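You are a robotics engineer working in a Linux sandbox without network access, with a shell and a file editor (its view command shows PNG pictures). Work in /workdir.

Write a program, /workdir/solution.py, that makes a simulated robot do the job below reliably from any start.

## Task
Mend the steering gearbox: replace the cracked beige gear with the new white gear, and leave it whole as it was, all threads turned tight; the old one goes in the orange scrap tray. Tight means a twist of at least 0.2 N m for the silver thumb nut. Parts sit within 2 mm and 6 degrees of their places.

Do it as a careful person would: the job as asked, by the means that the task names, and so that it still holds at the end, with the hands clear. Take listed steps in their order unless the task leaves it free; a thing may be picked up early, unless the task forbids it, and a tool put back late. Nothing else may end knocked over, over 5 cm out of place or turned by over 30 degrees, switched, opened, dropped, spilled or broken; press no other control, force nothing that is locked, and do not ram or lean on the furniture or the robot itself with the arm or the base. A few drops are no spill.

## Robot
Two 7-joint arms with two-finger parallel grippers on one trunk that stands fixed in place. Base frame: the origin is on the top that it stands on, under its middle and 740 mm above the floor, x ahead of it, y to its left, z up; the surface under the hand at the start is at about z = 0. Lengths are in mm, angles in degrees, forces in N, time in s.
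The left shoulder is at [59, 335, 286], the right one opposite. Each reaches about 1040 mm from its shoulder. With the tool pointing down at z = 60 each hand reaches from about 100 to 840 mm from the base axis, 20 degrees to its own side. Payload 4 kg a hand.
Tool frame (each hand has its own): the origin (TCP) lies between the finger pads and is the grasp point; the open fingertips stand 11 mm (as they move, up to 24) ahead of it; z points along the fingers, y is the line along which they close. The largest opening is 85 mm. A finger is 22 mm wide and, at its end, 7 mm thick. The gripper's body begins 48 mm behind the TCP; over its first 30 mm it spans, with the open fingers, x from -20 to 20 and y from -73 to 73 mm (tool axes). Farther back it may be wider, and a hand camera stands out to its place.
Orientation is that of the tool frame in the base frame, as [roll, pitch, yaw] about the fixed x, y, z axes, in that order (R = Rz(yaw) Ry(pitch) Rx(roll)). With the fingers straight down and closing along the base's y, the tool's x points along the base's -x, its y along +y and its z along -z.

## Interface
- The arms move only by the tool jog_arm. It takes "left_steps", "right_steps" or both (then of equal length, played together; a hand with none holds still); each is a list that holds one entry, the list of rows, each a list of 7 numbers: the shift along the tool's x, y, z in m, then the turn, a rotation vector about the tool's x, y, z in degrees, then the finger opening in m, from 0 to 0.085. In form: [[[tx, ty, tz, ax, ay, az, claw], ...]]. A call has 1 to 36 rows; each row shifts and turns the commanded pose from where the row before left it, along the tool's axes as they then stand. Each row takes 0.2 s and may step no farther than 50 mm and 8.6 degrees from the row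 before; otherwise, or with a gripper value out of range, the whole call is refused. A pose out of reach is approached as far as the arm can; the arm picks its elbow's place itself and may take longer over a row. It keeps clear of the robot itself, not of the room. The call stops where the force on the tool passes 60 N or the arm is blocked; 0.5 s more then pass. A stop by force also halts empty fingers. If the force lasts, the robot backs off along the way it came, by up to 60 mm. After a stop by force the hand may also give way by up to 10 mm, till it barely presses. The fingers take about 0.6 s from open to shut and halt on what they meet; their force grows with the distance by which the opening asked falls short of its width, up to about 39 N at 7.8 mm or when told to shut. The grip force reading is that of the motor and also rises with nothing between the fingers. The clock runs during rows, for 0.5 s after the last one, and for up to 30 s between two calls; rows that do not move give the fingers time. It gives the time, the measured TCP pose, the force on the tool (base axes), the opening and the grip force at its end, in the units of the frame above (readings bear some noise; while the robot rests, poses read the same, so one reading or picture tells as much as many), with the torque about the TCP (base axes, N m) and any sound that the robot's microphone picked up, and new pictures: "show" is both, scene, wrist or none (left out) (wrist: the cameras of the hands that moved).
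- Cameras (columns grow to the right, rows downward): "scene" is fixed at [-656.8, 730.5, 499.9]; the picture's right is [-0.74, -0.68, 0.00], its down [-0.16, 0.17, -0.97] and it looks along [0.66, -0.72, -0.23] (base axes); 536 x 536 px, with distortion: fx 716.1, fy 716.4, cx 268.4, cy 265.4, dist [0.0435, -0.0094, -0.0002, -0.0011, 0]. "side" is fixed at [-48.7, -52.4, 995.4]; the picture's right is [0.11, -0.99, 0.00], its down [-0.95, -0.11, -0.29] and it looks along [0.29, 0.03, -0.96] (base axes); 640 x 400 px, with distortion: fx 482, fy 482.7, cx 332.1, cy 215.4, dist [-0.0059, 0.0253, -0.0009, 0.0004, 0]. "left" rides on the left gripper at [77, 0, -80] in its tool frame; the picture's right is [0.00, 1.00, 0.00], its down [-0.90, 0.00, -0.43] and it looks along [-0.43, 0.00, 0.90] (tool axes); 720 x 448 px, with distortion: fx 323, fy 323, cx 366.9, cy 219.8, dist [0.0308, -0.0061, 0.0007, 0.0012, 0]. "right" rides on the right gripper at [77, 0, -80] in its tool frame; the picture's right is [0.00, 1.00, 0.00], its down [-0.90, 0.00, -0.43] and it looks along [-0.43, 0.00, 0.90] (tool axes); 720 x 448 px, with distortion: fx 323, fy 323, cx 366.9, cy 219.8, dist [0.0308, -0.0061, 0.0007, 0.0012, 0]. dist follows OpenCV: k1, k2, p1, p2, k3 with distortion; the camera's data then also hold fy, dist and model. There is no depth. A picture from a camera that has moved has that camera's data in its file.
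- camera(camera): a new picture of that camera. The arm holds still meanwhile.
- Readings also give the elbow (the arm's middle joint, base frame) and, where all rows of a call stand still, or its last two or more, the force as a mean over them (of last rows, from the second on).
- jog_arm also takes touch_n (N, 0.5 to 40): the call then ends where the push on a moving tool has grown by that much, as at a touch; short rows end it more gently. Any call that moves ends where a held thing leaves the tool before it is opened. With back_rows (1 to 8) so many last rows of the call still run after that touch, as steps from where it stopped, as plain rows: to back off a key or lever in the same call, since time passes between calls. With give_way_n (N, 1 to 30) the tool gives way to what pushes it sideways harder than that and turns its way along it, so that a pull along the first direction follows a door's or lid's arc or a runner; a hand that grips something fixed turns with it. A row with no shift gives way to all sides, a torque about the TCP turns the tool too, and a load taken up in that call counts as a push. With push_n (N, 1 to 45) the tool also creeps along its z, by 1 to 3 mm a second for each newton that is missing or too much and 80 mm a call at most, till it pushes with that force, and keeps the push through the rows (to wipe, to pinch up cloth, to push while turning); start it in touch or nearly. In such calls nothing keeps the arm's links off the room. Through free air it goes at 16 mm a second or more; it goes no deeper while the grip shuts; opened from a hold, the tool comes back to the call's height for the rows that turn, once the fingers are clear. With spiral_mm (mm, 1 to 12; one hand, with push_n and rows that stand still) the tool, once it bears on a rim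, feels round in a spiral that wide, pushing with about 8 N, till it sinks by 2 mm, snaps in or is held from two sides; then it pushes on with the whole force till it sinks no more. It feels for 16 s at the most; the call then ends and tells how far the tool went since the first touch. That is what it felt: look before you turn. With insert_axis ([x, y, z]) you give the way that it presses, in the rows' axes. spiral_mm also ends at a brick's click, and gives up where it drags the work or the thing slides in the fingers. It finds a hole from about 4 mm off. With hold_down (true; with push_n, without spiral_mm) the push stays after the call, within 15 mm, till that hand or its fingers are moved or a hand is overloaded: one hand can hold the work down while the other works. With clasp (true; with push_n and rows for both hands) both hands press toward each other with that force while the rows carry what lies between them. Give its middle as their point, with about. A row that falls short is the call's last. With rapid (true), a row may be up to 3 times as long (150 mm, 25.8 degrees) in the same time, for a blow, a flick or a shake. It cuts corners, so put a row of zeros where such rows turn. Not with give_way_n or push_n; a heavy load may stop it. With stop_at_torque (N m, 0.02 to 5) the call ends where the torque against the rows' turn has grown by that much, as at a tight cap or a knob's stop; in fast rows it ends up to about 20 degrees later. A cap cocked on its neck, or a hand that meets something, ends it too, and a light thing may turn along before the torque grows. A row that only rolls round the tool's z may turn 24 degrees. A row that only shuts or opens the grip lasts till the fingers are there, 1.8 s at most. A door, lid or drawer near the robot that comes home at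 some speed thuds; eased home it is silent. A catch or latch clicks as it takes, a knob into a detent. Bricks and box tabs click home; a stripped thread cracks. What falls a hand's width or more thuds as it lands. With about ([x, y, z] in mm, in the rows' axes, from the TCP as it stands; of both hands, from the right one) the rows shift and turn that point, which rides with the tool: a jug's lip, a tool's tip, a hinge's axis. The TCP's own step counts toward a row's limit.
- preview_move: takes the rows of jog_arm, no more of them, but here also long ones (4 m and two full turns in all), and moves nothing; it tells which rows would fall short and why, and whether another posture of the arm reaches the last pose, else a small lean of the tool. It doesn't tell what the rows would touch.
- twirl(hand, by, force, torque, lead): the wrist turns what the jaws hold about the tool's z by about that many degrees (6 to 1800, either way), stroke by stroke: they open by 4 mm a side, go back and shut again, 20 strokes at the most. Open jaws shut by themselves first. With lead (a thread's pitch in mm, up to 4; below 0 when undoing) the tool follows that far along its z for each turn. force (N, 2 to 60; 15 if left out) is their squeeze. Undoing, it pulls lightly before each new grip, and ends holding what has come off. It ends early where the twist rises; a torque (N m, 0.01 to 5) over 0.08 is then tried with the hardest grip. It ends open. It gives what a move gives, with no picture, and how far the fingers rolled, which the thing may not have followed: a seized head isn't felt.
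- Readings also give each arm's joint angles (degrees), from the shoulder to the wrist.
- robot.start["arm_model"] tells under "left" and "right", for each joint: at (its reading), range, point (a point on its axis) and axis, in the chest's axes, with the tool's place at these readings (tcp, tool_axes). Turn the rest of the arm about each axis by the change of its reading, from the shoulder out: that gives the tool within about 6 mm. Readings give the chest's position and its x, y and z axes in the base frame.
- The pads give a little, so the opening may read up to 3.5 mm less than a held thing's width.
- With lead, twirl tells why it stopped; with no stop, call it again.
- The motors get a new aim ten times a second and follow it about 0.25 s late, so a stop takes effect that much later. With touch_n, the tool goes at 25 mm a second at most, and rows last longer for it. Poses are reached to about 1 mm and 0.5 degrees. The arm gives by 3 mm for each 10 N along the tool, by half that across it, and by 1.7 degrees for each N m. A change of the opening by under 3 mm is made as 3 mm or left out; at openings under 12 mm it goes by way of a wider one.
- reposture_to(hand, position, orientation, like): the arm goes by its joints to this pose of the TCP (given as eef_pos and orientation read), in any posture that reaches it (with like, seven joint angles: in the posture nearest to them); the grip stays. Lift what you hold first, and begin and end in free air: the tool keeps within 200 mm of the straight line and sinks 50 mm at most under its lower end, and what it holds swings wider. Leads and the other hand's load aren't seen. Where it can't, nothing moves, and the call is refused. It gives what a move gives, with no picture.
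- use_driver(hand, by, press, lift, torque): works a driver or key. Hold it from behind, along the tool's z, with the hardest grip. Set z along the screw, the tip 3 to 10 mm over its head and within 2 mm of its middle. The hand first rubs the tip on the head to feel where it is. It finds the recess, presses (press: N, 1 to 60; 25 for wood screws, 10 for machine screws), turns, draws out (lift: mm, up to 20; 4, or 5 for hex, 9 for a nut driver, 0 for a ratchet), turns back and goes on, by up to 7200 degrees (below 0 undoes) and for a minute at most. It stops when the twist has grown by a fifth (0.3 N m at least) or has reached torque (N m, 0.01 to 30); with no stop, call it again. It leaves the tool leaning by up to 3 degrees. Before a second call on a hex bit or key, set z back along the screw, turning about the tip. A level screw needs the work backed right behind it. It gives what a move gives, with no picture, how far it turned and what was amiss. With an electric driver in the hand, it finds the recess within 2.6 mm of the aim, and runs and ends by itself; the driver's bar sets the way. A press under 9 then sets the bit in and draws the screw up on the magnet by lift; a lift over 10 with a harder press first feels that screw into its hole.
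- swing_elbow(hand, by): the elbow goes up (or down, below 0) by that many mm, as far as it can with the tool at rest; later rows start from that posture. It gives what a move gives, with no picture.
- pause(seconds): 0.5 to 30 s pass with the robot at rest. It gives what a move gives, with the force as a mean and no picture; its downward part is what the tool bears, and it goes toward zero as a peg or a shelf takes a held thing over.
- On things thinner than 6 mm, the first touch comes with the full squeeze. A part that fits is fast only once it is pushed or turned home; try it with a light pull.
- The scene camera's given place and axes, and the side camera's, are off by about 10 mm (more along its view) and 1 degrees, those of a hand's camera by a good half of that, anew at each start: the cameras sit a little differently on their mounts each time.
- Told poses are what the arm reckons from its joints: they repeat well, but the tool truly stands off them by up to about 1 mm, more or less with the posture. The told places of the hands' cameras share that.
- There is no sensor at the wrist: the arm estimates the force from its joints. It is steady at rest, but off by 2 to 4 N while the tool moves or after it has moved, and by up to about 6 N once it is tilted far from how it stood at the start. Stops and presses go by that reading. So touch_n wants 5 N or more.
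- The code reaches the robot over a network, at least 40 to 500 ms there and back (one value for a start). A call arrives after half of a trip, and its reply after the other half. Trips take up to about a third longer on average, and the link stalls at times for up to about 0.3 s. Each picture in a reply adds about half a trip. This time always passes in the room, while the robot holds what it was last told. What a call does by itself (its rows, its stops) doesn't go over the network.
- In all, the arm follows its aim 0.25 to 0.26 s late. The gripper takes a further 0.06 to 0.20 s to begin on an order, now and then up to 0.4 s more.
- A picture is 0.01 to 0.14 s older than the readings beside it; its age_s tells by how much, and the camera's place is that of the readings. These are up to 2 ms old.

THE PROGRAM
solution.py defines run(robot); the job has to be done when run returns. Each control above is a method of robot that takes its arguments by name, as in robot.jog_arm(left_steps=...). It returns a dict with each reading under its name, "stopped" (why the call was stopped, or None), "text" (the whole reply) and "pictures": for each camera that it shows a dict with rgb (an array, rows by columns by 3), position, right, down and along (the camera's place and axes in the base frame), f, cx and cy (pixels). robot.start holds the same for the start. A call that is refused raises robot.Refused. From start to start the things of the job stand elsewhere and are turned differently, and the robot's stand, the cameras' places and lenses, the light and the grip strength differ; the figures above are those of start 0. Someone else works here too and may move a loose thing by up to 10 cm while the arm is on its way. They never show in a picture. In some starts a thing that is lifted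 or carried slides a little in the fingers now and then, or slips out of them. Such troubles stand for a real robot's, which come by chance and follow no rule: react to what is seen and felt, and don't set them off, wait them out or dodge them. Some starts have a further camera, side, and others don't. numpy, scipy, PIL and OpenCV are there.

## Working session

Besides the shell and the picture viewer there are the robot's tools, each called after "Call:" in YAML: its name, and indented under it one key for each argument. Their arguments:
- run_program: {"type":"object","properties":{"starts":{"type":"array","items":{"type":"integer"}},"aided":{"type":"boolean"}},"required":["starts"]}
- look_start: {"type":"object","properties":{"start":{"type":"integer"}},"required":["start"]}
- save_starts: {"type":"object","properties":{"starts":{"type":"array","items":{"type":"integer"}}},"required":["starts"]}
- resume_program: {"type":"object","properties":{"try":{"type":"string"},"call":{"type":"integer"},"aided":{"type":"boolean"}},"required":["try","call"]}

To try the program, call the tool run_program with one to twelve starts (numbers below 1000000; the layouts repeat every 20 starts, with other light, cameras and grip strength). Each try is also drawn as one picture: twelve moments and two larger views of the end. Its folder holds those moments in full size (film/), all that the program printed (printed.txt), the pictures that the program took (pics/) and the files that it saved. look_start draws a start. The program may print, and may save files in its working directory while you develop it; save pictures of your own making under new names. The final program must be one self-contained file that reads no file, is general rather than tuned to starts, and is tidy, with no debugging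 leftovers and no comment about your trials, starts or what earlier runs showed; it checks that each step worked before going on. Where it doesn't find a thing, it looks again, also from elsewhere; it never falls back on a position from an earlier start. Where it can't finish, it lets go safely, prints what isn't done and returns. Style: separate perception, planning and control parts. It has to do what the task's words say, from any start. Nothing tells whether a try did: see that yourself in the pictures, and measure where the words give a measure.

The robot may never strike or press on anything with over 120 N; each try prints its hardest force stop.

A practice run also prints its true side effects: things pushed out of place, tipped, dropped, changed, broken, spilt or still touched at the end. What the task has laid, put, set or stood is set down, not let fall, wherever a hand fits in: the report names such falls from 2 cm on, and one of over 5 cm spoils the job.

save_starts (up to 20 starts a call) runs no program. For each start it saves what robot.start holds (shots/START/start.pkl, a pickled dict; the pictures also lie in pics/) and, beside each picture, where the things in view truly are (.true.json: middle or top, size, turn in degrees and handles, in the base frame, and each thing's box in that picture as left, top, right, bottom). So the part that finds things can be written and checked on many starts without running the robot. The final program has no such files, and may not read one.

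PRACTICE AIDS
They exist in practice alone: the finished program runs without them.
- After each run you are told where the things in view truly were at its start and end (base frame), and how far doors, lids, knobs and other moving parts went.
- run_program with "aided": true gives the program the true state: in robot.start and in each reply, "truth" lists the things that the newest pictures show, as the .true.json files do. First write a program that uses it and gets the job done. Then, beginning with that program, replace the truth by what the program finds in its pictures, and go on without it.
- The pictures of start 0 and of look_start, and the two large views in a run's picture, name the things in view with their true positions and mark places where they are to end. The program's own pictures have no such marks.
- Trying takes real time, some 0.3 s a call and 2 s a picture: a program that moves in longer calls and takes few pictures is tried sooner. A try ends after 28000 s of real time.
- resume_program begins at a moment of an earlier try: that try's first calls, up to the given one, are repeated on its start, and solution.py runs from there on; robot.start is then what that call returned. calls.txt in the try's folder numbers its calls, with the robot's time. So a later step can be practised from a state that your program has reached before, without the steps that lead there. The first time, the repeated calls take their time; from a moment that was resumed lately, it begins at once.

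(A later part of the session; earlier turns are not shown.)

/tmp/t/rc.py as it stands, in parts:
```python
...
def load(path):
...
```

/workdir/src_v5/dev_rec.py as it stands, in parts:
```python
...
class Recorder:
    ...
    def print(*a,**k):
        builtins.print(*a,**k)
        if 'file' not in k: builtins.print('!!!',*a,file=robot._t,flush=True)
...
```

```bash
cd /workdir && cat src/p3_control.py; sed -n 1,300p src/p4_job.py
```

```text
# ======================================================================================
# Control
# ======================================================================================

MAX_ROWS = 36


class Link:
    """The robot and its newest readings."""

    def __init__(self, robot):
        self.robot, self.state = robot, robot.start

    def call(self, control, **arguments):
        """Runs a control and tells why it was stopped, if it was."""
        try:
            self.state = getattr(self.robot, control)(**arguments)
        except self.robot.Refused as refusal:
            raise Trouble(f"{control} was refused: {refusal}") from refusal
        return self.state["stopped"]

    def picture(self, camera):
        return self.robot.camera(camera=camera)["pictures"][camera]


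class Arm:
    """Turns poses into the rows of jog_arm, keeping track of the pose that it aims at."""

    def __init__(self, link, hand):
        self.link, self.hand = link, hand
        self.opening = WIDE_OPEN
        self.aim, self.aim_axes = self.position, self.axes
        self.strained = False   # it has fallen short of a pose in its present posture

    def reading(self, name):
        return np.array(self.link.state[f"{self.hand}_{name}"], float)

    @property
    def position(self):
        return self.reading("eef_pos")

    @property
    def axes(self):
        return Rotation.from_euler("xyz", self.reading("orientation"), degrees=True)

    @property
    def width(self):
        return float(self.reading("gripper_width"))

    @property
    def pose(self):
        """The measured pose; the last joint tells which way round the hand has turned."""
        pose = pose_of(self.position, self.axes.as_matrix())
        about = arm_bearing(self.hand, pose) - SIDE[self.hand] * self.reading("joint angles")[6]
        pose[3] = about + wrap(pose[3] - about)
        return pose

    def solids(self):
        return arm_solids(self.hand, self.reading("joint angles")[0], self.reading("elbow"), self.pose)

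    def call(self, control, **arguments):
        """Runs a control, and takes the pose where it leaves the hand as the aim."""
        try:
            return self.link.call(control, **arguments)
        finally:
            self.aim, self.aim_axes = self.position, self.axes

    def row(self, shift=(0, 0, 0), turn=(0, 0, 0)):
        """A row in the tool's axes, with the aim moved on by it."""
        self.aim = self.aim + self.aim_axes.apply(shift)
        self.aim_axes = self.aim_axes * Rotation.from_rotvec(turn, degrees=True)
        return [float(v) for v in (*np.divide(shift, 1000), *turn, self.opening / 1000)]

    def row_to(self, pose):
        back, axes = self.aim_axes.inv(), Rotation.from_matrix(tool_axes(pose))
        return self.row(back.apply(pose[:3] - self.aim), (back * axes).as_rotvec(degrees=True))

    def grip_row(self, opening):
        self.opening = min(opening, WIDE_OPEN)
        return self.row()

    def roll_rows(self, angle, step=24.0, lead=0.0):
        """Rows that turn the hand clockwise, sinking by the lead in each turn."""
        count = max(1, int(np.ceil(abs(angle) / step)))
        return [self.row((0, 0, lead * angle / 360 / count), (0, 0, angle / count)) for _ in range(count)]

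    def play(self, rows, **options):
        """Runs the rows and tells why they were stopped, if they were. The aim is then drawn
        toward the measured pose, so that the next move makes up for what this one lacked."""
        aim, aim_axes = self.aim, self.aim_axes
        for first in range(0, len(rows), MAX_ROWS):
            stopped = self.call("jog_arm", **{f"{self.hand}_steps": [rows[first:first + MAX_ROWS]]}, **options)
            if stopped:
                break
        shift, turn = aim - self.position, (self.axes.inv() * aim_axes).as_rotvec(degrees=True)
        astray = np.linalg.norm(shift) > 8 or np.linalg.norm(turn) > 4
        if not (stopped or astray or "push_n" in options):
            self.aim = self.position + 0.4 * shift
            self.aim_axes = self.axes * Rotation.from_rotvec(0.4 * turn, degrees=True)
        if stopped and (not options or "left the tool" in stopped):
            raise Trouble(f"the {self.hand} hand {stopped}")
        if astray and not stopped and "push_n" not in options:
            self.strained = True
            raise OutOfReach(f"the {self.hand} hand falls short")
        return stopped

    def follow(self, path, step=42.0, **options):
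        return self.play([self.row_to(pose) for pose in stepped(path, step, 7.5)], **options)

    def move(self, pose, step=42.0, **options):
        return self.follow([self.pose, pose], step, **options)

    def draw_back(self, distance, slant=0.0):
        self.move(backed_off(self.pose, distance, slant), 20)

    def settle(self, pose, tolerance=0.45):
        """Goes to a pose, and corrects until the hand reads within the tolerance of it."""
        for _ in range(5):
            self.move(pose)
            error = self.pose - pose
            if np.hypot(*error[:2]) < tolerance and abs(error[3]) < tolerance:
                return

    def lower(self, pose, force=7.0):
        """Goes slowly toward a pose; tells whether something was touched on the way."""
        return bool(self.move(pose, 4.0, touch_n=force))

    def grip(self, opening):
        self.play([self.grip_row(opening)])

    def is_wound_up(self, goal):
        """Tells whether the arm needs another posture to get to a pose."""
        swing = arm_bearing(self.hand, goal) - arm_bearing(self.hand, self.pose)
        return self.strained or abs(self.reading("joint angles")[0] - SIDE[self.hand] * swing) > 165

    def reposture(self, pose):
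        """Rises as far as it can, and goes by the joints to an upright pose with the elbow up."""
        with suppress(OutOfReach):
            self.move(at_height(self.pose, max(self.pose[2], pose[2])))
        self.strained = False
        orientation = Rotation.from_matrix(tool_axes(pose)).as_euler("xyz", degrees=True)
        self.call("reposture_to", hand=self.hand, position=pose[:3].tolist(), orientation=orientation.tolist(),
                  like=[float(angle) for angle in plain_posture(self.hand, pose)])

    def withstands(self, torque):
        """Tries a clockwise twist on what lies between the fingers, and lets go of it."""
        stopped = self.call("twirl", hand=self.hand, by=20, torque=torque, lead=THREAD_PITCH)
        self.opening = self.width
        return "torque asked for" in (stopped or "")

    def feel_for_hole(self, reach):
        self.play([self.row(), self.row()], push_n=8, spiral_mm=reach)


class HandCamera:
    """Takes pictures with a hand's camera, placed in the same frame as that hand's poses."""

    def __init__(self, link, arm):
        self.link, self.arm = link, arm
        self.mount = Mount()
        self.offsets = []

    def look(self):
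        picture = self.link.picture(self.arm.hand)
        expected = self.arm.position + self.arm.axes.apply(CAMERA_IN_TOOL)
        self.offsets.append(picture["position"] - expected)
        return View(picture, self.mount, np.median(self.offsets, axis=0))


# ======================================================================================
# The job
# ======================================================================================

TIGHT = 0.25         # N m
TRIES = 10


class Mechanic:
    """Does the job step by step. One hand works at a time, while the other rests."""

    def __init__(self, robot):
        self.link, self.planner = Link(robot), Planner()
        self.arms = {hand: Arm(self.link, hand) for hand in HANDS}
        self.cameras = {hand: HandCamera(self.link, self.arms[hand]) for hand in HANDS}
        self.rests = {hand: ready_pose(hand) for hand in HANDS}
        self.gearbox = {}       # as each hand that can work on it reckons its place
        self.overviews = []
        self.hand = None        # the hand at work
        self.held, self.hold = None, None
        self.nuts = [Part(f"nut {n}", NUT, stud, 100, True) for n, stud in enumerate(STUDS, 1)]
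        self.bridge = Part("bridge", BRIDGE, MIDDLE, 92, True)
        self.red = Part("red gear", OUTPUT_GEAR, OUTPUT_SHAFT, 76, True)
        self.blue = Part("blue gear", double_gear("blue"), MIDDLE_SHAFT, 66, True)
        self.old = Part("cracked gear", double_gear("beige"), INPUT_SHAFT, 56, True)
        self.new = Part("new gear", double_gear("white"), INPUT_SHAFT, 56)
        self.tray = Part("tray", TRAY)
        self.things = [*self.nuts, self.bridge, self.red, self.blue, self.old, self.new, self.tray]

    @property
    def arm(self):
        return self.arms[self.hand]

    def steps(self):
        """The whole job, as (words, method, arguments)."""
        yield "take the starting posture", self.take_posture, ()
        yield "find the gearbox", self.survey, ()
        for thing in (self.new, self.tray):
            yield f"find the {thing.name}", self.find, (thing,)
        yield "lay the new gear within reach", self.lay_ready, (self.new,)
        for part in (*self.nuts, self.bridge, self.red, self.blue):
            yield f"take off the {part.name}", self.remove, (part,)
        yield "put the cracked gear in the tray", self.scrap, ()
        for gear, driver in ((self.new, None), (self.blue, self.new), (self.red, self.blue)):
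            yield f"fit the {gear.name}", self.fit_gear, (gear, driver)
        yield "fit the bridge", self.fit_bridge, ()
        for nut in reversed(self.nuts):
            yield f"screw {nut.name} tight", self.fit_nut, (nut,)
        yield "move the hands clear", self.withdraw, ()

    def persist(self, words, step, arguments):
        """Does a step, starting it anew after trouble; tells whether it is done."""
        for _ in range(TRIES):
            try:
                step(*arguments)
                return True
            except Trouble as trouble:
                print(f"Trying to {words}: {trouble}")
                self.recover()
        return False

    def recover(self):
        """Draws the hand back, empty; what it still holds is set down."""
        for _ in range(3 if self.hand else 0):
            arm = self.arm
            try:
                if self.held and arm.width < 4:
                    self.lose(self.held, self.hold.place_at(arm.pose).foot)
                if not self.held and not arm.opening:
                    arm.grip(max(arm.width + 12, 20))
                if arm.position[2] < 160:
                    arm.draw_back(50)
                if self.held:
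                    self.park()
                return
            except Trouble as trouble:
                print(f"Backing off: {trouble}")

    def withdraw(self):
        """Moves the hands clear; what no free mat was found for is stood on what is below it."""
        if self.held:
            self.arm.lower(at_height(self.arm.pose, 0))
            self.let_go()
            self.arm.draw_back(HOVER)
        self.rest()

    # ---- moving about ----

    def take_posture(self):
        for hand, arm in self.arms.items():
            arm.reposture(ready_pose(hand))
            self.planner.solids[hand] = arm.solids()

    def balls(self, hand):
        return self.hold.balls if self.held and hand == self.hand else hand_balls(self.arms[hand].opening)

    def has_way(self, hand, pose, balls):
        return bool(self.planner.route(hand, self.arms[hand].pose, pose, balls))

    def travel(self, hand, pose, opening=None):
        if self.hand != hand:
            self.rest()
        self.hand = hand
        if opening and opening != self.arm.opening:
            self.arm.grip(opening)
        if self.arm.is_wound_up(pose):
            self.arm.reposture(ready_pose(hand))
        legs = self.planner.route(hand, self.arm.pose, pose, self.balls(hand))
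        if not legs:
            raise Trouble(f"the {hand} hand has no free way to {pose[:3].round()}")
        for leg in legs:
            if np.abs(np.subtract(leg[-1], leg[0])).max() > 0.5:
                self.arm.follow(leg)

    def rest(self):
        if self.hand:
            self.travel(self.hand, self.rests[self.hand])
            self.planner.solids[self.hand] = self.arm.solids()
            self.hand = None

    def switch_cost(self, hand):
        return 0 if hand == self.hand else 12

    # ---- looking ----

    def look(self):
        return self.cameras[self.hand].look()

    def look_at(self, target, z, turn=0.0):
        """A picture of a point by the hand that gets there best, or None."""
        options = []
        for hand in [self.hand] if self.held else self.gearbox:
            heading = self.arms[hand].pose[3] if hand == self.hand else bearing(target - SHOULDER[hand])
            found = self.planner.viewpoint(hand, target, z, self.balls(hand), heading + turn,
                                           0.3 if turn else 0.05)
            if found:
                options.append((found[0] + self.switch_cost(hand), hand, found[1]))
        if not options:
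            return None
        self.travel(*min(options, key=lambda option: option[0])[1:])
        return self.look()

    def views_round(self, hand, target, z, lean=0.0):
        """Pictures of a point from all round, by one hand."""
        views = []
        for turn, rise, askance in ((-110, 0, 14), (-55, 45, -14), (0, 0, 14), (55, 45, 14), (110, 0, -14)):
            found = self.planner.viewpoint(hand, target, z + rise, self.balls(hand),
                                           bearing(target - SHOULDER[hand]) + turn, 0.3, askance, lean)
            if found:
                self.travel(hand, found[1])
                views.append(self.look())
        return views

    def look_round(self):
        views = []
        for hand in HANDS:
            for pose in lookouts(hand):
                self.travel(hand, pose, WIDE_OPEN)
                views.append(self.look())
        self.overviews += views
        return views

    def map_unknown(self):
        known = [solid for name, solids in self.planner.solids.items()
                 for solid in solids if name not in ("unknown", *HANDS)]
        self.planner.solids["unknown"] = [Relief(heights_over_mat(self.overviews), known)]

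    def survey(self):
        """Finds the gearbox, and calibrates each hand's camera on it."""
        score, rough = max(map(match_gearbox, self.look_round()), key=lambda found: found[0])
        if score < 0.5:
            raise Trouble("no gearbox is in sight")
        rough.foot[2] = 0
        self.planner.solids.update(gearbox=[Assembly(rough, self.things)],
                                   rail=rail_solids(rough.foot[0] + BENCH_DEPTH))
        self.map_unknown()
        self.rests = {hand: rest_pose(hand, rough.foot) for hand in HANDS}
        for hand in HANDS:
            self.travel(hand, self.rests[hand])
        for hand in sorted(HANDS, key=lambda hand: -np.linalg.norm(rough.foot - SHOULDER[hand])):
            views = self.views_round(hand, rough.point(MIDDLE, NUT_TOP), 215)
            place = calibrate(views, rough) if views else None
            if place:
                self.gearbox[hand] = rough = place
                self.planner.solids["gearbox"] = [Assembly(place, self.things)]
                self.overviews += views
        if not self.gearbox:
            raise Trouble("the pictures do not settle where the gearbox stands")
        for pose in back_lookouts(rough):
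            hand = max(self.gearbox, key=lambda h: min(reach_margin(h, pose), 30) - self.switch_cost(h))
            if self.has_way(hand, pose, self.balls(hand)):
                self.travel(hand, pose)
                self.overviews.append(self.look())
        self.map_unknown()

    def put(self, thing, place):
        """Notes where a thing stands outside the gearbox, or that it stands nowhere."""
        thing.place, thing.lost = place, False
        if not place:
            self.planner.solids.pop(thing.name, None)
        else:
            self.planner.solids[thing.name] = tray_solids(place) if thing is self.tray else [Shape(thing.kind, place)]

    def lose(self, part, point):
        """Notes that a part must be looked for, from below this point on."""
        self.put(part, Place(point * (1, 1, 0)))
        part.lost, part.seated, self.held = True, False, None

    def sight(self, view, thing, near):
        """Tells whether a picture shows the thing near a point, and notes its place if so."""
        others = [o.place for o in self.things if o is not thing and o.kind is thing.kind and o.place]
        place = view and recognise(view, thing.kind, near, 130, others)
        if place:
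            self.put(thing, place)
        return bool(place)

    def sight_standing(self, thing, near):
        """A picture, from one of a few sides, that shows a thing standing near a point; or None."""
        for z, turn in ((190, 0), (260, 100), (190, 160)):
            view = self.look_at(near, z + 2 * thing.kind.radius - 56, turn)
            if self.sight(view, thing, near):
                self.map_unknown()
                return view
        return None

    def locate_near(self, part, point, z):
        """A part's place by pictures from all round a point, as (certainty, place). A nut is
        easily seen in other things, so their places are ruled out for it."""
        without = ("unknown", *HANDS, *(t.name for t in self.things if t is part or part.kind is not NUT))
        for hand in sorted(self.gearbox, key=lambda h: np.linalg.norm(point - SHOULDER[h]) + 25 * self.switch_cost(h)):
            views = self.views_round(hand, point, z, -14)
            if len(views) >= 3:
                return locate(views, part.kind, point, self.gearbox[hand],
                              lambda points: self.planner.distance(points, without))
        return 0.0, None

    def sight_lying(self, part, near):
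        """Tells whether a part shows near a point, however it lies, and notes its place if so.
        What is faint or far off is looked at again from round about it."""
        certainty, place = self.locate_near(part, near + (0, 0, 40), 240)
        self.link.robot.note('lying', part.name, near.round(), round(certainty, 2), place and (place.point(MIDDLE, part.kind.height / 2).round(1), place.axes[:, 2].round(2)))
        if certainty > 0.6 and (certainty < 1.2 or np.hypot(*(place.foot - near)[:2]) > 70):
            middle = place.point(MIDDLE, part.kind.height / 2)
            certainty, place = self.locate_near(part, middle, max(middle[2] + 110, 160 + part.kind.radius))
            self.link.robot.note('closer', round(certainty, 2), place and (place.point(MIDDLE, part.kind.height / 2).round(1), place.axes[:, 2].round(2)))
        if certainty < 1:
            return False
        if part.kind.apart(place, part.seat(self.gearbox[self.hand])) < 3.5:
            self.put(part, None)
            part.seated = True
            raise Trouble(f"the {part.name} has fallen onto its seat")
        self.put(part, place)
        return True

    def find(self, thing):
        """Looks for a thing where it was last, or where overviews show its like; then it looks
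        round anew, and at last where it may have rolled to. A part that has left its place
        may lie at any angle."""
        def spots():
            yield from [last] if thing.place else likely_spots(self.overviews, thing.kind)[:3]
            if not self.held:
                yield from likely_spots(self.look_round(), thing.kind)[:5]
            if thing.lost:
                yield from last + np.pad(turned((220, 0), np.arange(0, 360, 60)), ((0, 0), (0, 1)))

        last = thing.place and thing.place.foot * (1, 1, 0)
        sight = self.sight_lying if thing.place and thing is not self.tray else self.sight_standing
        if not any(sight(thing, spot) for spot in spots()):
            raise Trouble(f"the {thing.name} is not to be seen")

    # ---- picking up and setting down ----

    def close_on(self, width, tolerance=1.5):
        self.arm.grip(0)
        if abs(self.arm.width - width) > tolerance:
            raise Trouble(f"the fingers shut to {self.arm.width} mm, not {width}")

    def descend(self, grasp, depth, tolerance=2.5):
        """Brings the open fingers down round a part, feeling their way over that depth."""
        self.arm.settle(grasp.before(depth + 4))
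        self.arm.lower(grasp.pose)
        if (grasp.pose[:3] - self.arm.position) @ tool_axes(grasp.pose)[:, 2] > tolerance:
            raise Trouble("the fingers met something on their way down")
        self.arm.settle(grasp.pose)

    def take_hold(self, grasp, kind):
        self.descend(grasp, kind.height + FINGERTIP - kind.grip_height)
        self.close_on(grasp.width)

    def lift(self, part, place, grasp):
        """Lifts the gripped part from its place."""
        start = np.append(self.arm.pose[:4], grasp.pose[4:])
        self.held, self.hold = part, Hold.of(part.kind, place, start, grasp.opening)
        self.hold.foot[1] = 0
        self.put(part, None)
        self.arm.follow([start, backed_off(start, 40, grasp.slant)], 6)
        part.seated = False
        self.arm.move(grasp.before(hover_over(place.foot)))
        self.slide_in_grip()
```

```bash
cd /workdir && sed -n 300,670p src/p4_job.py
```

```text
    def slide_in_grip(self):
        """How far the held part is seen from where it was gripped."""
        kind, pose = self.held.kind, self.arm.pose
        if self.arm.width < kind.width / 2:
            raise Trouble(f"the {self.held.name} has left the fingers")
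        expected = self.hold.place_at(pose)
        score, seen = measure_part(self.look(), kind, expected, 6)
        self.link.robot.note('in hand', self.held.name, round(score, 2), turned((seen.foot - expected.foot)[:2], -pose[3]).round(2), round(seen.yaw - expected.yaw, 2))
        return np.hypot(*(seen.foot - expected.foot)[:2]) if score > 0.25 else 0.0

    def within_reach(self, grasps):
        """Those of the grasps that their hand has a way to, with the cost of changing hands."""
        return [replace(grasp, cost=grasp.cost + self.switch_cost(grasp.hand)) for grasp in grasps
                if grasp and self.has_way(grasp.hand, grasp.before(HOVER), hand_balls(grasp.opening))]

    def choose_grasp(self, part, hands):
        """An upright grasp by one of these hands, or else a leaning one by any; or None."""
        options = []
        for takers, leans, detour in ((hands, [0], 0), (self.gearbox, LEANS, 40)):
            if part.place.tumbled is None and all(cost > detour for cost, _ in options):
                grasps = (self.planner.grasp(hand, part, part.place, leans, self.arms[hand].pose[3])
                          for hand in takers)
                options += [(grasp.cost + detour, grasp) for grasp in self.within_reach(grasps)]
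        return min(options, key=lambda option: option[0], default=(0, None))[1]

    def pick_up(self, part, hands):
        """Picks a part up from where it lies, following it if it has been moved."""
        for _ in range(TRIES):
            if part.lost:
                self.find(part)
            planned = self.choose_grasp(part, hands)
            if not planned:
                return self.salvage(part)
            self.travel(planned.hand, planned.before(HOVER), planned.opening)
            expected = part.place
            if not self.sight(self.look(), part, expected.foot):
                self.find(part)
                if part.kind.apart(part.place, expected) < 4:
                    return self.salvage(part)
                continue
            grasp = planned.refitted(part.kind, part.place)
            self.link.robot.note('pick', part.name, planned.pose.round(1), planned.slant, round(planned.cost), (grasp.pose - planned.pose).round(1))
            if np.abs(grasp.pose - planned.pose).max() < 4:
                part.lost = True
                self.take_hold(grasp, part.kind)
                return self.lift(part, part.place, grasp)
        raise Trouble(f"the {part.name} does not stay where it is seen")

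    def salvage(self, part):
        """Pinches a part that no ordinary grasp gets at, and draws it out: a plate straight up."""
        part.lost = True
        grasps = self.within_reach(self.planner.pinch(hand, part) for hand in self.gearbox)
        if not grasps:
            raise Trouble(f"no hand can get at the {part.name}")
        grasp = min(grasps, key=lambda grasp: grasp.cost)
        self.link.robot.note('pinch', grasp.hand, grasp.pose.round(1), grasp.width, round(grasp.cost))
        with self.planner.attempt(grasp.pose):
            self.travel(grasp.hand, grasp.before(HOVER), grasp.opening)
            self.descend(grasp, 40, 4)
            self.close_on(grasp.width, 3)
            pose = self.arm.pose
            out = backed_off(pose + 3 * UP, HOVER) if part.kind.is_round else pose + (STUD_TOP + 20) * UP
            if self.arm.move(out, 5, touch_n=18):
                self.arm.lower(pose)
                raise Trouble(f"the {part.name} is caught on something")
        self.held, self.hold = part, replace(Hold.of(part.kind, part.place, pose, grasp.opening), sure=False)
        self.put(part, None)

    def fetch(self, part, hands):
        """Gets a part upright into one of the hands, by way of free mat if need be."""
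        if not hands:
            raise Trouble(f"no hand reaches where the {part.name} is to go")
        for _ in range(TRIES):
            if not self.held:
                self.pick_up(part, hands)
            if self.hand in hands and self.hold.is_plain:
                return
            self.park(hands)
        raise Trouble(f"the {part.name} cannot be gripped upright")

    def lay_ready(self, part):
        """Moves a part to free mat, unless a hand that can fit it gets an upright grip on it."""
        hands = self.seat_hands(part)
        grasp = self.choose_grasp(part, hands)
        if not grasp or grasp.hand not in hands or grasp.pose[4]:
            self.pick_up(part, hands)
            self.park(hands)

    def let_go(self):
        """Opens the fingers; gives the place where the part is left."""
        place = self.hold.place_at(self.arm.pose)
        self.arm.grip(self.hold.opening)
        self.held = None
        return place

    def set_down(self, pose, floor):
        """Lowers the held part until it stands."""
        part, slack, slant = self.held, 9 if self.hold.sure else 50, self.hold.slant
        self.travel(self.hand, backed_off(pose, HOVER, slant))
        self.arm.move(backed_off(pose, slack + 3, slant), 20)
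        if not self.arm.lower(backed_off(pose, -slack, slant)):
            raise Trouble(f"nothing bears the {part.name}")
        if self.arm.position[2] > pose[2] + slack:
            raise Trouble(f"something is in the way of the {part.name}")
        place = self.let_go()
        self.put(part, Place(np.append(place.foot[:2], floor), place.yaw))
        part.lost = True
        self.arm.draw_back(HOVER, slant)

    def park(self, takers=()):
        """Stands the held part on free mat, as nearly upright as the hand can lean, where one
        of the takers can pick it up."""
        part, hold = self.held, self.hold
        taker = self.hand if self.hand in takers else next(iter(takers), None)
        for way in [hold] if hold.sure else map(hold.righted, (1, 0.7, 0.4, 0)):
            pose = self.planner.parking(self.hand, way, self.arm.pose, taker)
            if pose is not None and self.has_way(self.hand, backed_off(pose, HOVER, way.slant), way.balls):
                self.hold = way
                break
        else:
            raise Trouble(f"there is no room for the {part.name}")
        self.link.robot.note('park', part.name, pose.round(1))
        with self.planner.attempt(pose):
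            self.set_down(pose, 0)
        if not (hold.sure and self.sight(self.look(), part, part.place.foot)):
            self.find(part)

    # ---- taking the gearbox apart ----

    def remove(self, part):
        if part.seated:
            self.unscrew(part) if part.kind is NUT else self.lift_off(part)
        if part.lost:
            self.find(part)
        if not self.held and part.place.tumbled is not None:
            self.salvage(part)
        if self.held:
            self.park()

    def seat_grasps(self, part):
        """Grasps of a part on its seat, by the hands that are at ease there."""
        grasps = [self.planner.grasp(hand, part, part.seat(gearbox), [0], self.arms[hand].pose[3],
                                     ["gearbox"], gearbox.yaw) for hand, gearbox in self.gearbox.items()]
        grasps = sorted(filter(None, grasps), key=lambda grasp: grasp.cost)
        if not grasps:
            raise Trouble(f"no hand can get at the seat of the {part.name}")
        return [grasp for grasp in grasps if grasp.cost < max(18, grasps[0].cost + 5)]

    def seat_hands(self, part):
        return [grasp.hand for grasp in self.seat_grasps(part)]

    def lift_off(self, part, preferred=HANDS):
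        """Lifts a gear or the bridge off its seat. The bridge is gripped the same way round
        from then on, so that the hand can put it back."""
        grasp = min(self.seat_grasps(part),
                    key=lambda g: g.cost + self.switch_cost(g.hand) + 60 * (g.hand not in preferred))
        gearbox = self.gearbox[grasp.hand]
        self.travel(grasp.hand, grasp.before(LOW_HOVER), part.kind.opening)
        if part.kind.teeth:
            self.confirm_seated(part)
            if part.first_yaw is None:
                part.first_yaw = part.seat_yaw
            grasp = grasp.refitted(part.kind, part.seat(gearbox))
            self.travel(grasp.hand, grasp.before(LOW_HOVER), part.kind.opening)
        else:
            part.kind = replace(part.kind, grip_turns=(grasp.pose[3] - gearbox.yaw,))
        self.take_hold(grasp, part.kind)
        self.lift(part, part.seat(gearbox), grasp)

    def scrap(self):
        """Takes the cracked gear out and stands it in the tray."""
        old, tray = self.old, self.tray
        anywhere = Place(np.zeros(3))
        hold = Hold.of(old.kind, anywhere, grip_poses(old.kind, anywhere, [0], 0)[0], old.kind.opening)
        hands = [hand for hand in self.gearbox if self.planner.into_tray(hand, hold, tray.place, 0) is not None]
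        if old.seated:
            self.lift_off(old, hands)
        self.fetch(old, hands)
        self.find(tray)
        pose = self.planner.into_tray(self.hand, self.hold, tray.place, self.arm.pose[3])
        if pose is None:
            raise Trouble("the tray is out of reach")
        self.set_down(pose, TRAY_FLOOR)
        view = self.sight_standing(old, old.place.foot)
        if not (view and lies_in_tray(view, old.kind, old.place)):
            old.lost = True
            raise Trouble("the cracked gear is not in the tray")
        self.new.first_yaw = old.first_yaw

    # ---- nuts ----

    def over_nut(self, nut, heading):
        seat = nut.seat(self.gearbox[nut.hand])
        return upright(seat.point(MIDDLE, NUT.grip_height - min(nut.rise, 0)), heading)

    def sweep(self, nut, hand):
        return self.planner.sweep(hand, nut.seat(self.gearbox[hand]).point(MIDDLE, NUT.grip_height))

    def regrip(self, nut, heading):
        """Lets go of the nut, turns back to the heading and grips it again."""
        arm = self.arm
        arm.play([arm.grip_row(NUT.opening), *arm.roll_rows(arm.pose[3] - heading)])
        arm.settle(self.over_nut(nut, heading), 1.0)
        self.close_on(NUT.width)

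    def grip_nut(self, nut, heading):
        grasp = Grasp(nut.hand, self.over_nut(nut, heading), NUT.opening, NUT.width)
        self.travel(nut.hand, grasp.before(LOW_HOVER), NUT.opening)
        self.take_hold(grasp, NUT)

    def turn_nut(self, nut, heading, step=24.0, **options):
        """Turns the gripped nut along its thread to the heading; tells why it stopped early."""
        start = self.arm.pose[3]
        stopped = self.arm.play(self.arm.roll_rows(start - heading, step, THREAD_PITCH), **options)
        nut.rise += (self.arm.pose[3] - start) / 360 * THREAD_PITCH
        return stopped

    def thread_holds(self):
        """Pulls lightly on the gripped nut, and tells whether it stays."""
        pose = self.arm.pose
        self.arm.move(backed_off(pose, 3.5), 1.2)
        self.link.robot.note('pull', round(self.arm.position[2] - pose[2], 1))
        return self.arm.position[2] - pose[2] < 1.6

    def unscrew(self, nut):
        """Turns a nut off its stud and lifts it."""
        sweeps = {hand: sweep for hand in self.gearbox if (sweep := self.sweep(nut, hand))}
        if not sweeps:
            raise Trouble(f"no hand can turn {nut.name}")
        nut.hand = max(sweeps, key=lambda hand: np.ptp(sweeps[hand]) - 4 * self.switch_cost(hand))
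        first, last = sweeps[nut.hand]
        self.grip_nut(nut, first)
        goal = (THREAD_TURNS + 0.15) * THREAD_PITCH
        while goal < (THREAD_TURNS + 4) * THREAD_PITCH:
            self.turn_nut(nut, min(last, first + 5 + max(0, goal - nut.rise) * 360 / THREAD_PITCH))
            if nut.rise >= goal:
                grasp = Grasp(nut.hand, upright(self.arm.position, self.arm.pose[3]), NUT.opening, NUT.width)
                if not self.thread_holds():
                    nut.rise = THREAD_TURNS * THREAD_PITCH
                    return self.lift(nut, Place(self.arm.position - (0, 0, NUT.grip_height)), grasp)
                goal += THREAD_PITCH / 2
            self.regrip(nut, first)
        raise Trouble(f"{nut.name} does not come off")

    def start_nut(self, nut):
        """Sets a nut on the tip of its stud."""
        nut.rise = THREAD_TURNS * THREAD_PITCH
        self.fetch(nut, [nut.hand])
        pose = self.over_nut(nut, self.sweep(nut, nut.hand)[1])
        pose = self.hold.poses_for(pose[:3] - (0, 0, NUT.grip_height), pose[3])[0]
        self.slide_on(nut, pose, STUD_TOP, 2.5, (0, 0, 0))
        nut.seated, self.held = True, None

    def fit_nut(self, nut):
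        """Screws a nut down until it is tight."""
        if not nut.seated:
            self.start_nut(nut)
        first, last = self.sweep(nut, nut.hand)
        if self.arm.opening:
            self.grip_nut(nut, last)
        for _ in range(4):
            nut.rise = min(nut.rise, THREAD_TURNS * THREAD_PITCH)
            self.turn_nut(nut, first, push_n=5)
            caught = self.thread_holds()
            self.regrip(nut, last)
            if caught:
                break
            nut.rise = THREAD_TURNS * THREAD_PITCH
        else:
            raise Trouble(f"{nut.name} does not catch the thread")
        while nut.rise > -2 * THREAD_PITCH:
            stopped = self.turn_nut(nut, first, stop_at_torque=0.3)
            self.regrip(nut, last)
            if nut.rise < (THREAD_PITCH if stopped else 0):
                self.turn_nut(nut, last - 35, 3)
                self.arm.grip(NUT.opening)
                tight = self.arm.withstands(TIGHT)
                self.link.robot.note('tight', nut.rise, tight)
                if tight:
                    nut.rise = 0.0
                    self.arm.grip(NUT.opening)
                    self.arm.draw_back(LOW_HOVER)
                    self.confirm_seated(nut)
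                    return
                self.regrip(nut, last)
        raise Trouble(f"{nut.name} does not get tight")

    # ---- building the gearbox up ----

    def slide_on(self, part, pose, pin_top, tolerance, twists):
        """Lowers the held part over its pins to the pose. Where it stops short, it feels
        for the hole, or tries the next twist."""
        arm = self.arm
        foot = self.hold.place_at(pose).foot
        self.travel(self.hand, backed_off(pose, hover_over(foot)))
        if self.slide_in_grip() > 2.5:
            raise Trouble(f"the {part.name} has slid in the fingers")
        clear = pin_top - foot[2]
        arm.settle(backed_off(pose, clear + 5), 0.3)
        for twist, next_twist in zip(twists, (*twists[1:], 0)):
            arm.lower(backed_off(pose + twist * TWIST, -4))
            high = arm.position[2] - pose[2]
            self.link.robot.note('slide', part.name, twist, round(high, 1))
            if high > max(clear - 8, tolerance):
                arm.feel_for_hole(3)
                if arm.position[2] - pose[2] < high - 1.5:
                    pose[:2] = arm.position[:2]
                high = arm.position[2] - pose[2]
                self.link.robot.note('spiral', round(high, 1))
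            if high < tolerance:
                return
            arm.move(backed_off(pose + twist * TWIST, high + 3), 3)
            arm.settle(backed_off(pose + next_twist * TWIST, high + 3), 0.3)
        raise Trouble(f"the {part.name} stops {high:.0f} mm short of its seat")

    def seat_pose(self, part):
        self.fetch(part, self.seat_hands(part))
        pose = self.planner.onto_seat(self.hand, part, self.hold, self.gearbox[self.hand], self.arm.pose[3])
        if pose is None:
            raise Trouble(f"the {part.name} is gripped the wrong way round")
        return pose

    def fit_gear(self, gear, driver):
        """Slides a gear on its shaft, turned so that it meshes with the one that drives it."""
        if not gear.seated:
            drive = wrap(driver.seat_yaw - driver.first_yaw, 360 / PINION_TEETH) if driver else 0.0
            gear.seat_yaw = gear.first_yaw - drive * PINION_TEETH / WHEEL_TEETH
            third = 120 / WHEEL_TEETH
            self.slide_on(gear, self.seat_pose(gear), SHAFT_TOP, 2.0, (0, third, -third, 0, third, -third))
            gear.seated, gear.seat_yaw = True, self.let_go().yaw - self.gearbox[self.hand].yaw
            self.arm.draw_back(LOW_HOVER)
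        self.confirm_seated(gear)

    def fit_bridge(self):
        bridge = self.bridge
        if not bridge.seated:
            self.slide_on(bridge, self.seat_pose(bridge), STUD_TOP, 1.5, (0, 0.6, -0.6, 1.2, -1.2))
            self.let_go()
            bridge.seated = True
            self.arm.draw_back(LOW_HOVER)
        self.confirm_seated(bridge)

    def confirm_seated(self, part):
        """Looks at a part's seat, also from elsewhere, and notes how a gear is turned there.
        A part that is not seen there counts as lost."""
        top = part.seat(self.gearbox[self.hand]).point(MIDDLE, part.kind.height)
        for turn in (0, 90, 180):
            view = self.look_at(top, 200, turn) if turn else self.look()
            gearbox = self.gearbox[self.hand]
            place = view and check_seat(view, part.kind, part.seat(gearbox))
            self.link.robot.note('seated', part.name, place)
            if place:
                part.seat_yaw = place.yaw - gearbox.yaw
                return
        self.lose(part, top)
        raise Trouble(f"the {part.name} is not to be seen on its seat")


def run(robot):
    mechanic = Mechanic(robot)
    steps = list(mechanic.steps())
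    for number, (words, step, arguments) in enumerate(steps):
        if not mechanic.persist(words, step, arguments):
            mechanic.persist(*steps[-1])
            print("Not done: " + "; ".join(words for words, _, _ in steps[number:-1]))
            return
    print("The gearbox is mended.")
```

```bash
cd /workdir && ls runs | tail -8; cat tr.sh; ls runs/019* | head -30
```

```text
018_start49
018_start50
018_start51
018_start53
019_start40
019_start43
019_start44
019_start47
#!/bin/sh
# tr.sh RUN PATTERN before after [max]
grep -v "camera {" runs/$1/trace.txt | sed 's/ q\[[-0-9,]*\]//; s/Tz[-0-9.]* //; s/stopped in row/STOP/; s/the force on the tool changed.*/touch/; s/; the commanded.*//' | grep -m${5:-1} -B$3 -A$4 -- "$2" | cut -c1-165
runs/019_start40:
calls.txt
film
film.png
log.pkl
pics
printed.txt
round154.pkl
round164.pkl
round182.pkl
round200.pkl
round222.pkl
round340.pkl
round415.pkl
round492.pkl
round569.pkl
round580.pkl
round606.pkl
round691.pkl
round719.pkl
round793.pkl
solution.py
trace.txt

runs/019_start43:
calls.txt
film
film.png
log.pkl
pics
```

```bash
cd /workdir && grep -n -B8 -A10 "^361 " runs/019_start40/trace.txt | cut -c1-260; cat src/dev_rec.py; grep -n -B6 -A6 "^546 " runs/019_start44/trace.txt | cut -c1-260
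```

```text
# ---- development only: records every call -------------------------------------------
import pickle as _pickle, time as _time, traceback as _traceback
class Recorder:
    def __init__(s, robot):
        s._r=robot; s.Refused=robot.Refused; s.start=robot.start; s._f=open('log.pkl','wb'); s._n=0; s._truth=[]; s._t=open('trace.txt','w')
        s._save('start',{},robot.start)
    def _save(s,name,kw,rep):
        rep=dict(rep)
        if rep.get('truth'): s._last=rep['truth']; s._truth=list({t['name']:t for t in s._truth+rep['truth']}.values())
        if rep.get('pictures'):
            rep['pictures']={c:{**p,'rgb':cv2.imencode('.png',p['rgb'])[1]} for c,p in rep['pictures'].items()}
        _pickle.dump((name,kw,rep),s._f); s._f.flush()
        if name=='jog_arm':
            h='left' if 'left_steps' in kw else 'right'; l=rep; o=l[h+'_orientation']
            opt={k:v for k,v in kw.items() if not k.endswith('steps')}
            print(f"#{s._n} {l['t']:.0f} {h[0]} n{len(kw[h+'_steps'][0])} {opt or ''} p{l[h+'_eef_pos']} o{[round(o[0]%360-180,1),o[1],o[2]]} F{l[h+'_ft_force']} Tz{l[h+'_wrist_torque'][2]} w{l[h+'_gripper_width']} q{np.round(l[h+'_joint angles']).astype(int).tolist()} {(l['stopped'] or '')[:110]} {l.get('sound') or ''}".replace(', ',','),file=s._t,flush=True)
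        elif name!='pause': print(f"#{s._n} {name} {kw} {rep.get('stopped') or ''}",file=s._t,flush=True)
    def note(s,*a): print('   ',*a,file=s._t,flush=True)
    def __getattr__(s,name):
        def f(**kw):
            rep=getattr(s._r,name)(**kw); s._n+=1; s._save(name,kw,rep); return rep
        return f
_run=run
def run(robot):
    robot=Recorder(robot)
    global print
    import builtins
    def print(*a,**k):
        builtins.print(*a,**k)
        if 'file' not in k: builtins.print('!!!',*a,file=robot._t,flush=True)
    try: _run(robot)
    except Exception: print(_traceback.format_exc()[-900:])
```

```bash
cd /workdir && grep -B8 -A10 "^#361 " runs/019_start40/trace.txt | cut -c1-260;  grep -B6 -A6 "^#546 " runs/019_start44/trace.txt | cut -c1-260; python3 - <<'E'
import pickle
f=open('runs/019_start40/log.pkl','rb'); L=[]
try:
    while 1: L.append(pickle.load(f))
except EOFError: pass
for i in (359,360,361,362): print(i, L[i][0], L[i][2]['text'][:1200]); print()
E
```

```text
#354 933 r n1  p[199.6,20.5,164.4] o[0.0,-0.1,80.8] F[-0.3,0.3,-1.2] Tz-0.08 w25.5 q[40,24,-37,111,19,51,-6]  
#355 camera {'camera': 'right'} 
    in hand cracked gear 0.6 [ 0.88 -0.23] 0.0
#356 937 r n14  p[234.8,-288.8,300.6] o[-0.2,0.1,0.7] F[0.3,1.0,-2.0] Tz0.06 w25.5 q[-1,-17,-10,121,-3,76,-6]  
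#357 camera {'camera': 'right'} 
#358 942 r n14  p[197.3,-197.6,370.7] o[0.3,-0.1,100.7] F[-1.0,0.8,-0.1] Tz0.14 w25.5 q[29,-17,-9,108,-3,89,63]  
#359 camera {'camera': 'right'} 
#360 947 r n13  p[244.1,-251.1,114.7] o[-0.2,13.8,30.0] F[-0.8,-0.5,-0.9] Tz0.26 w25.5 q[18,17,-9,134,5,43,-1]  
#361 949 r n4  p[230.5,-258.9,63.1] o[-0.7,12.8,29.9] F[-2.1,1.0,28.5] Tz0.21 w25.5 q[20,25,-6,141,9,28,-5]  
!!! Trying to put the cracked gear in the tray: the right hand falls short
#362 950 r n3  p[240.6,-252.9,103.4] o[0.0,13.9,30.1] F[-0.8,0.5,-2.5] Tz0.01 w25.5 q[18,19,-9,135,6,40,-1]  
!!! Backing off: the right hand falls short
#363 952 r n3  p[250.5,-246.8,151.6] o[0.0,13.9,30.1] F[0.1,0.7,-0.3] Tz0.05 w25.5 q[17,12,-10,129,4,53,1]  
    park cracked gear [ 300.5 -459.9   33.6   15.     0.     0. ]
#364 955 r n6  p[251.0,-247.3,380.0] o[-0.1,13.9,30.1] F[-1.5,-0.3,-2.9] Tz-0.01 w25.5 q[15,-4,-9,99,1,99,6]  
#365 reposture_to {'hand': 'right', 'position': [430.0, -480.0, 380.0], 'orientation': [180.0, 0.0, 0.0], 'like': [-22.06789956241022, 11.697832071425296, 0.0, 79.80882520237782, 0.0, 88.49334272619689, 22.06789956241022]} 
#366 961 r n10  p[299.9,-459.4,107.7] o[-0.2,0.2,14.6] F[0.1,2.1,-2.5] Tz0.21 w25.5 q[-28,16,1,134,0,30,43]  
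#367 963 r n4  p[301.3,-460.0,45.3] o[0.2,-0.2,15.1] F[-0.9,-1.2,0.1] Tz0.29 w25.5 q[-29,28,0,138,0,15,44]  
#368 965 r n6 {'touch_n': 7.0} p[302.2,-459.7,36.7] o[0.0,-0.2,15.2] F[-1.7,0.5,-2.3] Tz0.15 w25.5 q[-29,29,0,138,0,12,44] stopped in row 5 (right hand): the force on the tool changed by as much as was asked; the commanded pose now l 
#540 1317 r n6 {'touch_n': 7.0} p[298.9,-592.0,36.3] o[0.0,0.0,-120.0] F[-0.5,0.7,1.0] Tz-0.05 w25.6 q[-60,35,-17,123,24,25,-96] stopped in row 6 (right hand): the force on the tool changed by as much as was asked; the commanded pose now l 
#541 1318 r n1  p[298.8,-592.0,36.2] o[0.0,0.0,-120.1] F[-0.3,0.6,-0.1] Tz-0.04 w38.4 q[-60,35,-17,123,24,25,-96]  
#542 1320 r n4  p[298.5,-591.7,111.7] o[0.0,-0.1,-120.1] F[-0.9,-0.7,0.3] Tz-0.16 w38.4 q[-66,25,-24,119,16,38,-89]  
#543 1321 r n2  p[299.3,-591.4,190.2] o[0.0,-0.1,-120.1] F[-0.6,-0.4,0.6] Tz-0.12 w38.4 q[-71,17,-29,112,10,53,-84]  
#544 camera {'camera': 'right'} 
#545 1330 r n36  p[455.3,-351.5,335.6] o[0.2,0.0,-26.2] F[-0.9,0.0,0.8] Tz-0.1 w38.4 q[-136,-27,-102,86,-26,88,7]  
#546 1333 r n23  p[355.0,-608.9,335.9] o[0.3,0.0,-57.7] F[-0.5,0.1,0.5] Tz-0.02 w38.4 q[-176,-38,-87,85,-38,96,27]  
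!!! Trying to fit the new gear: the right hand falls short
#547 1335 r n2  p[355.4,-608.0,360.9] o[0.2,-0.5,-57.7] F[-1.0,0.5,-0.2] Tz-0.19 w38.4 q[-176,-34,-89,81,-35,97,23]  
#548 reposture_to {'hand': 'right', 'position': [430.0, -480.0, 380.0], 'orientation': [180.0, 0.0, 0.0], 'like': [-22.06789956241022, 11.697832071425296, 0.0, 79.80882520237782, 0.0, 88.49334272619689, 22.06789956241022]} 
#549 1348 r n19  p[-96.6,-720.1,334.7] o[-0.1,0.5,-111.6] F[-0.6,-0.6,0.7] Tz-0.08 w38.4 q[-78,18,48,84,-13,84,14]  
#550 1349 l n1  p[-86.9,723.0,334.2] o[0.1,0.2,110.4] F[0.1,1.0,0.8] Tz-0.02 w37.6 q[-74,19,53,85,-15,84,16]  
#551 1357 l n36  p[259.0,-0.5,333.8] o[0.1,0.1,-56.9] F[0.0,0.6,0.7] Tz0.02 w37.6 q[40,12,-23,89,5,80,-7]  
359 camera taken

360 jog_arm t: 946.9
left_eef_pos: [-89.4, 723.0, 332.5]
left_orientation: [-180.0, 0.3, 110.9]
left_ft_force: [-1.5, 0.4, -0.5]
left_wrist_torque: [-0.17, -0.06, -0.04]
left_gripper_width: 85.1
left_grip_force: 0.0
left_joint angles: [-74.7, 19.1, 51.5, 85.0, -14.9, 83.3, 15.6]
left_elbow: [90.0, 469.9, 681.9]
right_eef_pos: [244.1, -251.1, 114.7]
right_orientation: [179.8, 13.8, 30.0]
right_ft_force: [-0.8, -0.5, -0.9]
right_wrist_torque: [0.22, 0.04, 0.26]
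right_gripper_width: 25.5
right_grip_force: 53.7
right_joint angles: [17.6, 16.9, -8.9, 133.9, 5.2, 43.3, -0.7]
right_elbow: [178.0, -298.0, 688.9]
right joints allow a turn about the tool's z of: [290.0, -270.0]
chest position: [-0.2, -0.1, 285.9]
chest axes: [[1.0, 0.0, 0.0], [0.0, 1.0, 0.0], [0.0, 0.0, 1.0]]

361 jog_arm t: 948.7
left_eef_pos: [-89.5, 723.1, 332.3]
left_orientation: [179.9, 0.3, 110.9]
left_ft_force: [-1.2, 0.5, -0.6]
left_wrist_torque: [-0.19, -0.03, -0.02]
left_gripper_width: 85.1
left_grip_force: 0.0
left_joint angles: [-74.7, 19.1, 51.5, 85.0, -15.0, 83.3, 15.6]
left_elbow: [90.0, 469.9, 681.9]
right_eef_pos: [230.5, -258.9, 63.1]
right_orientation: [179.3, 12.8, 29.9]
right_ft_force: [-2.1, 1.0, 28.5]
right_wrist_torque: [0.15, -0.36, 0.21]
right_gripper_width: 25.5
right_grip_force: 53.8
right_joint angles: [20.3, 24.7, -6.3, 140.9, 9.0, 27.6, -4.7]
right_elbow: [225.9, -274.2, 668.0]
right joints allow a turn about the tool's z of: [290.0, -280.0]
chest position: [-0.3, -0.0, 285.9]
chest axes: [[1.0, 0.0, 0.0002], [0.0, 1.0, -0.0002], [-0.0002, 0.0002, 1.0]]

362 jog_arm t: 950.3
left_eef_pos: [-89.4, 723.0, 332.6]
left_orientation: [179.9, 0.2, 110.9]
left_ft_force: [-1.4, 0.2, -0.2]
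left_wrist_torque: [-0.13, -0.06, -0.01]
left_gripper_width: 85.1
left_grip_force: 0.1
left_joint angles: [-74.7, 19.1, 51.5, 85.0, -14.9, 83.3, 15.6]
left_elbow: [90.1, 468.9, 681.9]
right_eef_pos: [240.6, -252.9, 103.4]
right_orientation: [180.0, 13.9, 30.1]
right_ft_force: [-0.8, 0.5, -2.5]
right_wrist_torque: [0.09, -0.06, 0.01]
right_gripper_width: 25.5
right_grip_force: 53.8
right_joint angles: [17.5, 18.6, -9.0, 135.3, 5.8, 40.3, -1.2]
right_elbow: [189.1, -294.9, 685.1]
right joints allow a turn about the tool's z of: [290.0, -270.0]
chest position: [-0.2, -0.1, 285.9]
chest axes: [[1.0, 0.0, 0.0], [0.0, 1.0, 0.0], [0.0, 0.0, 1.0]]
```

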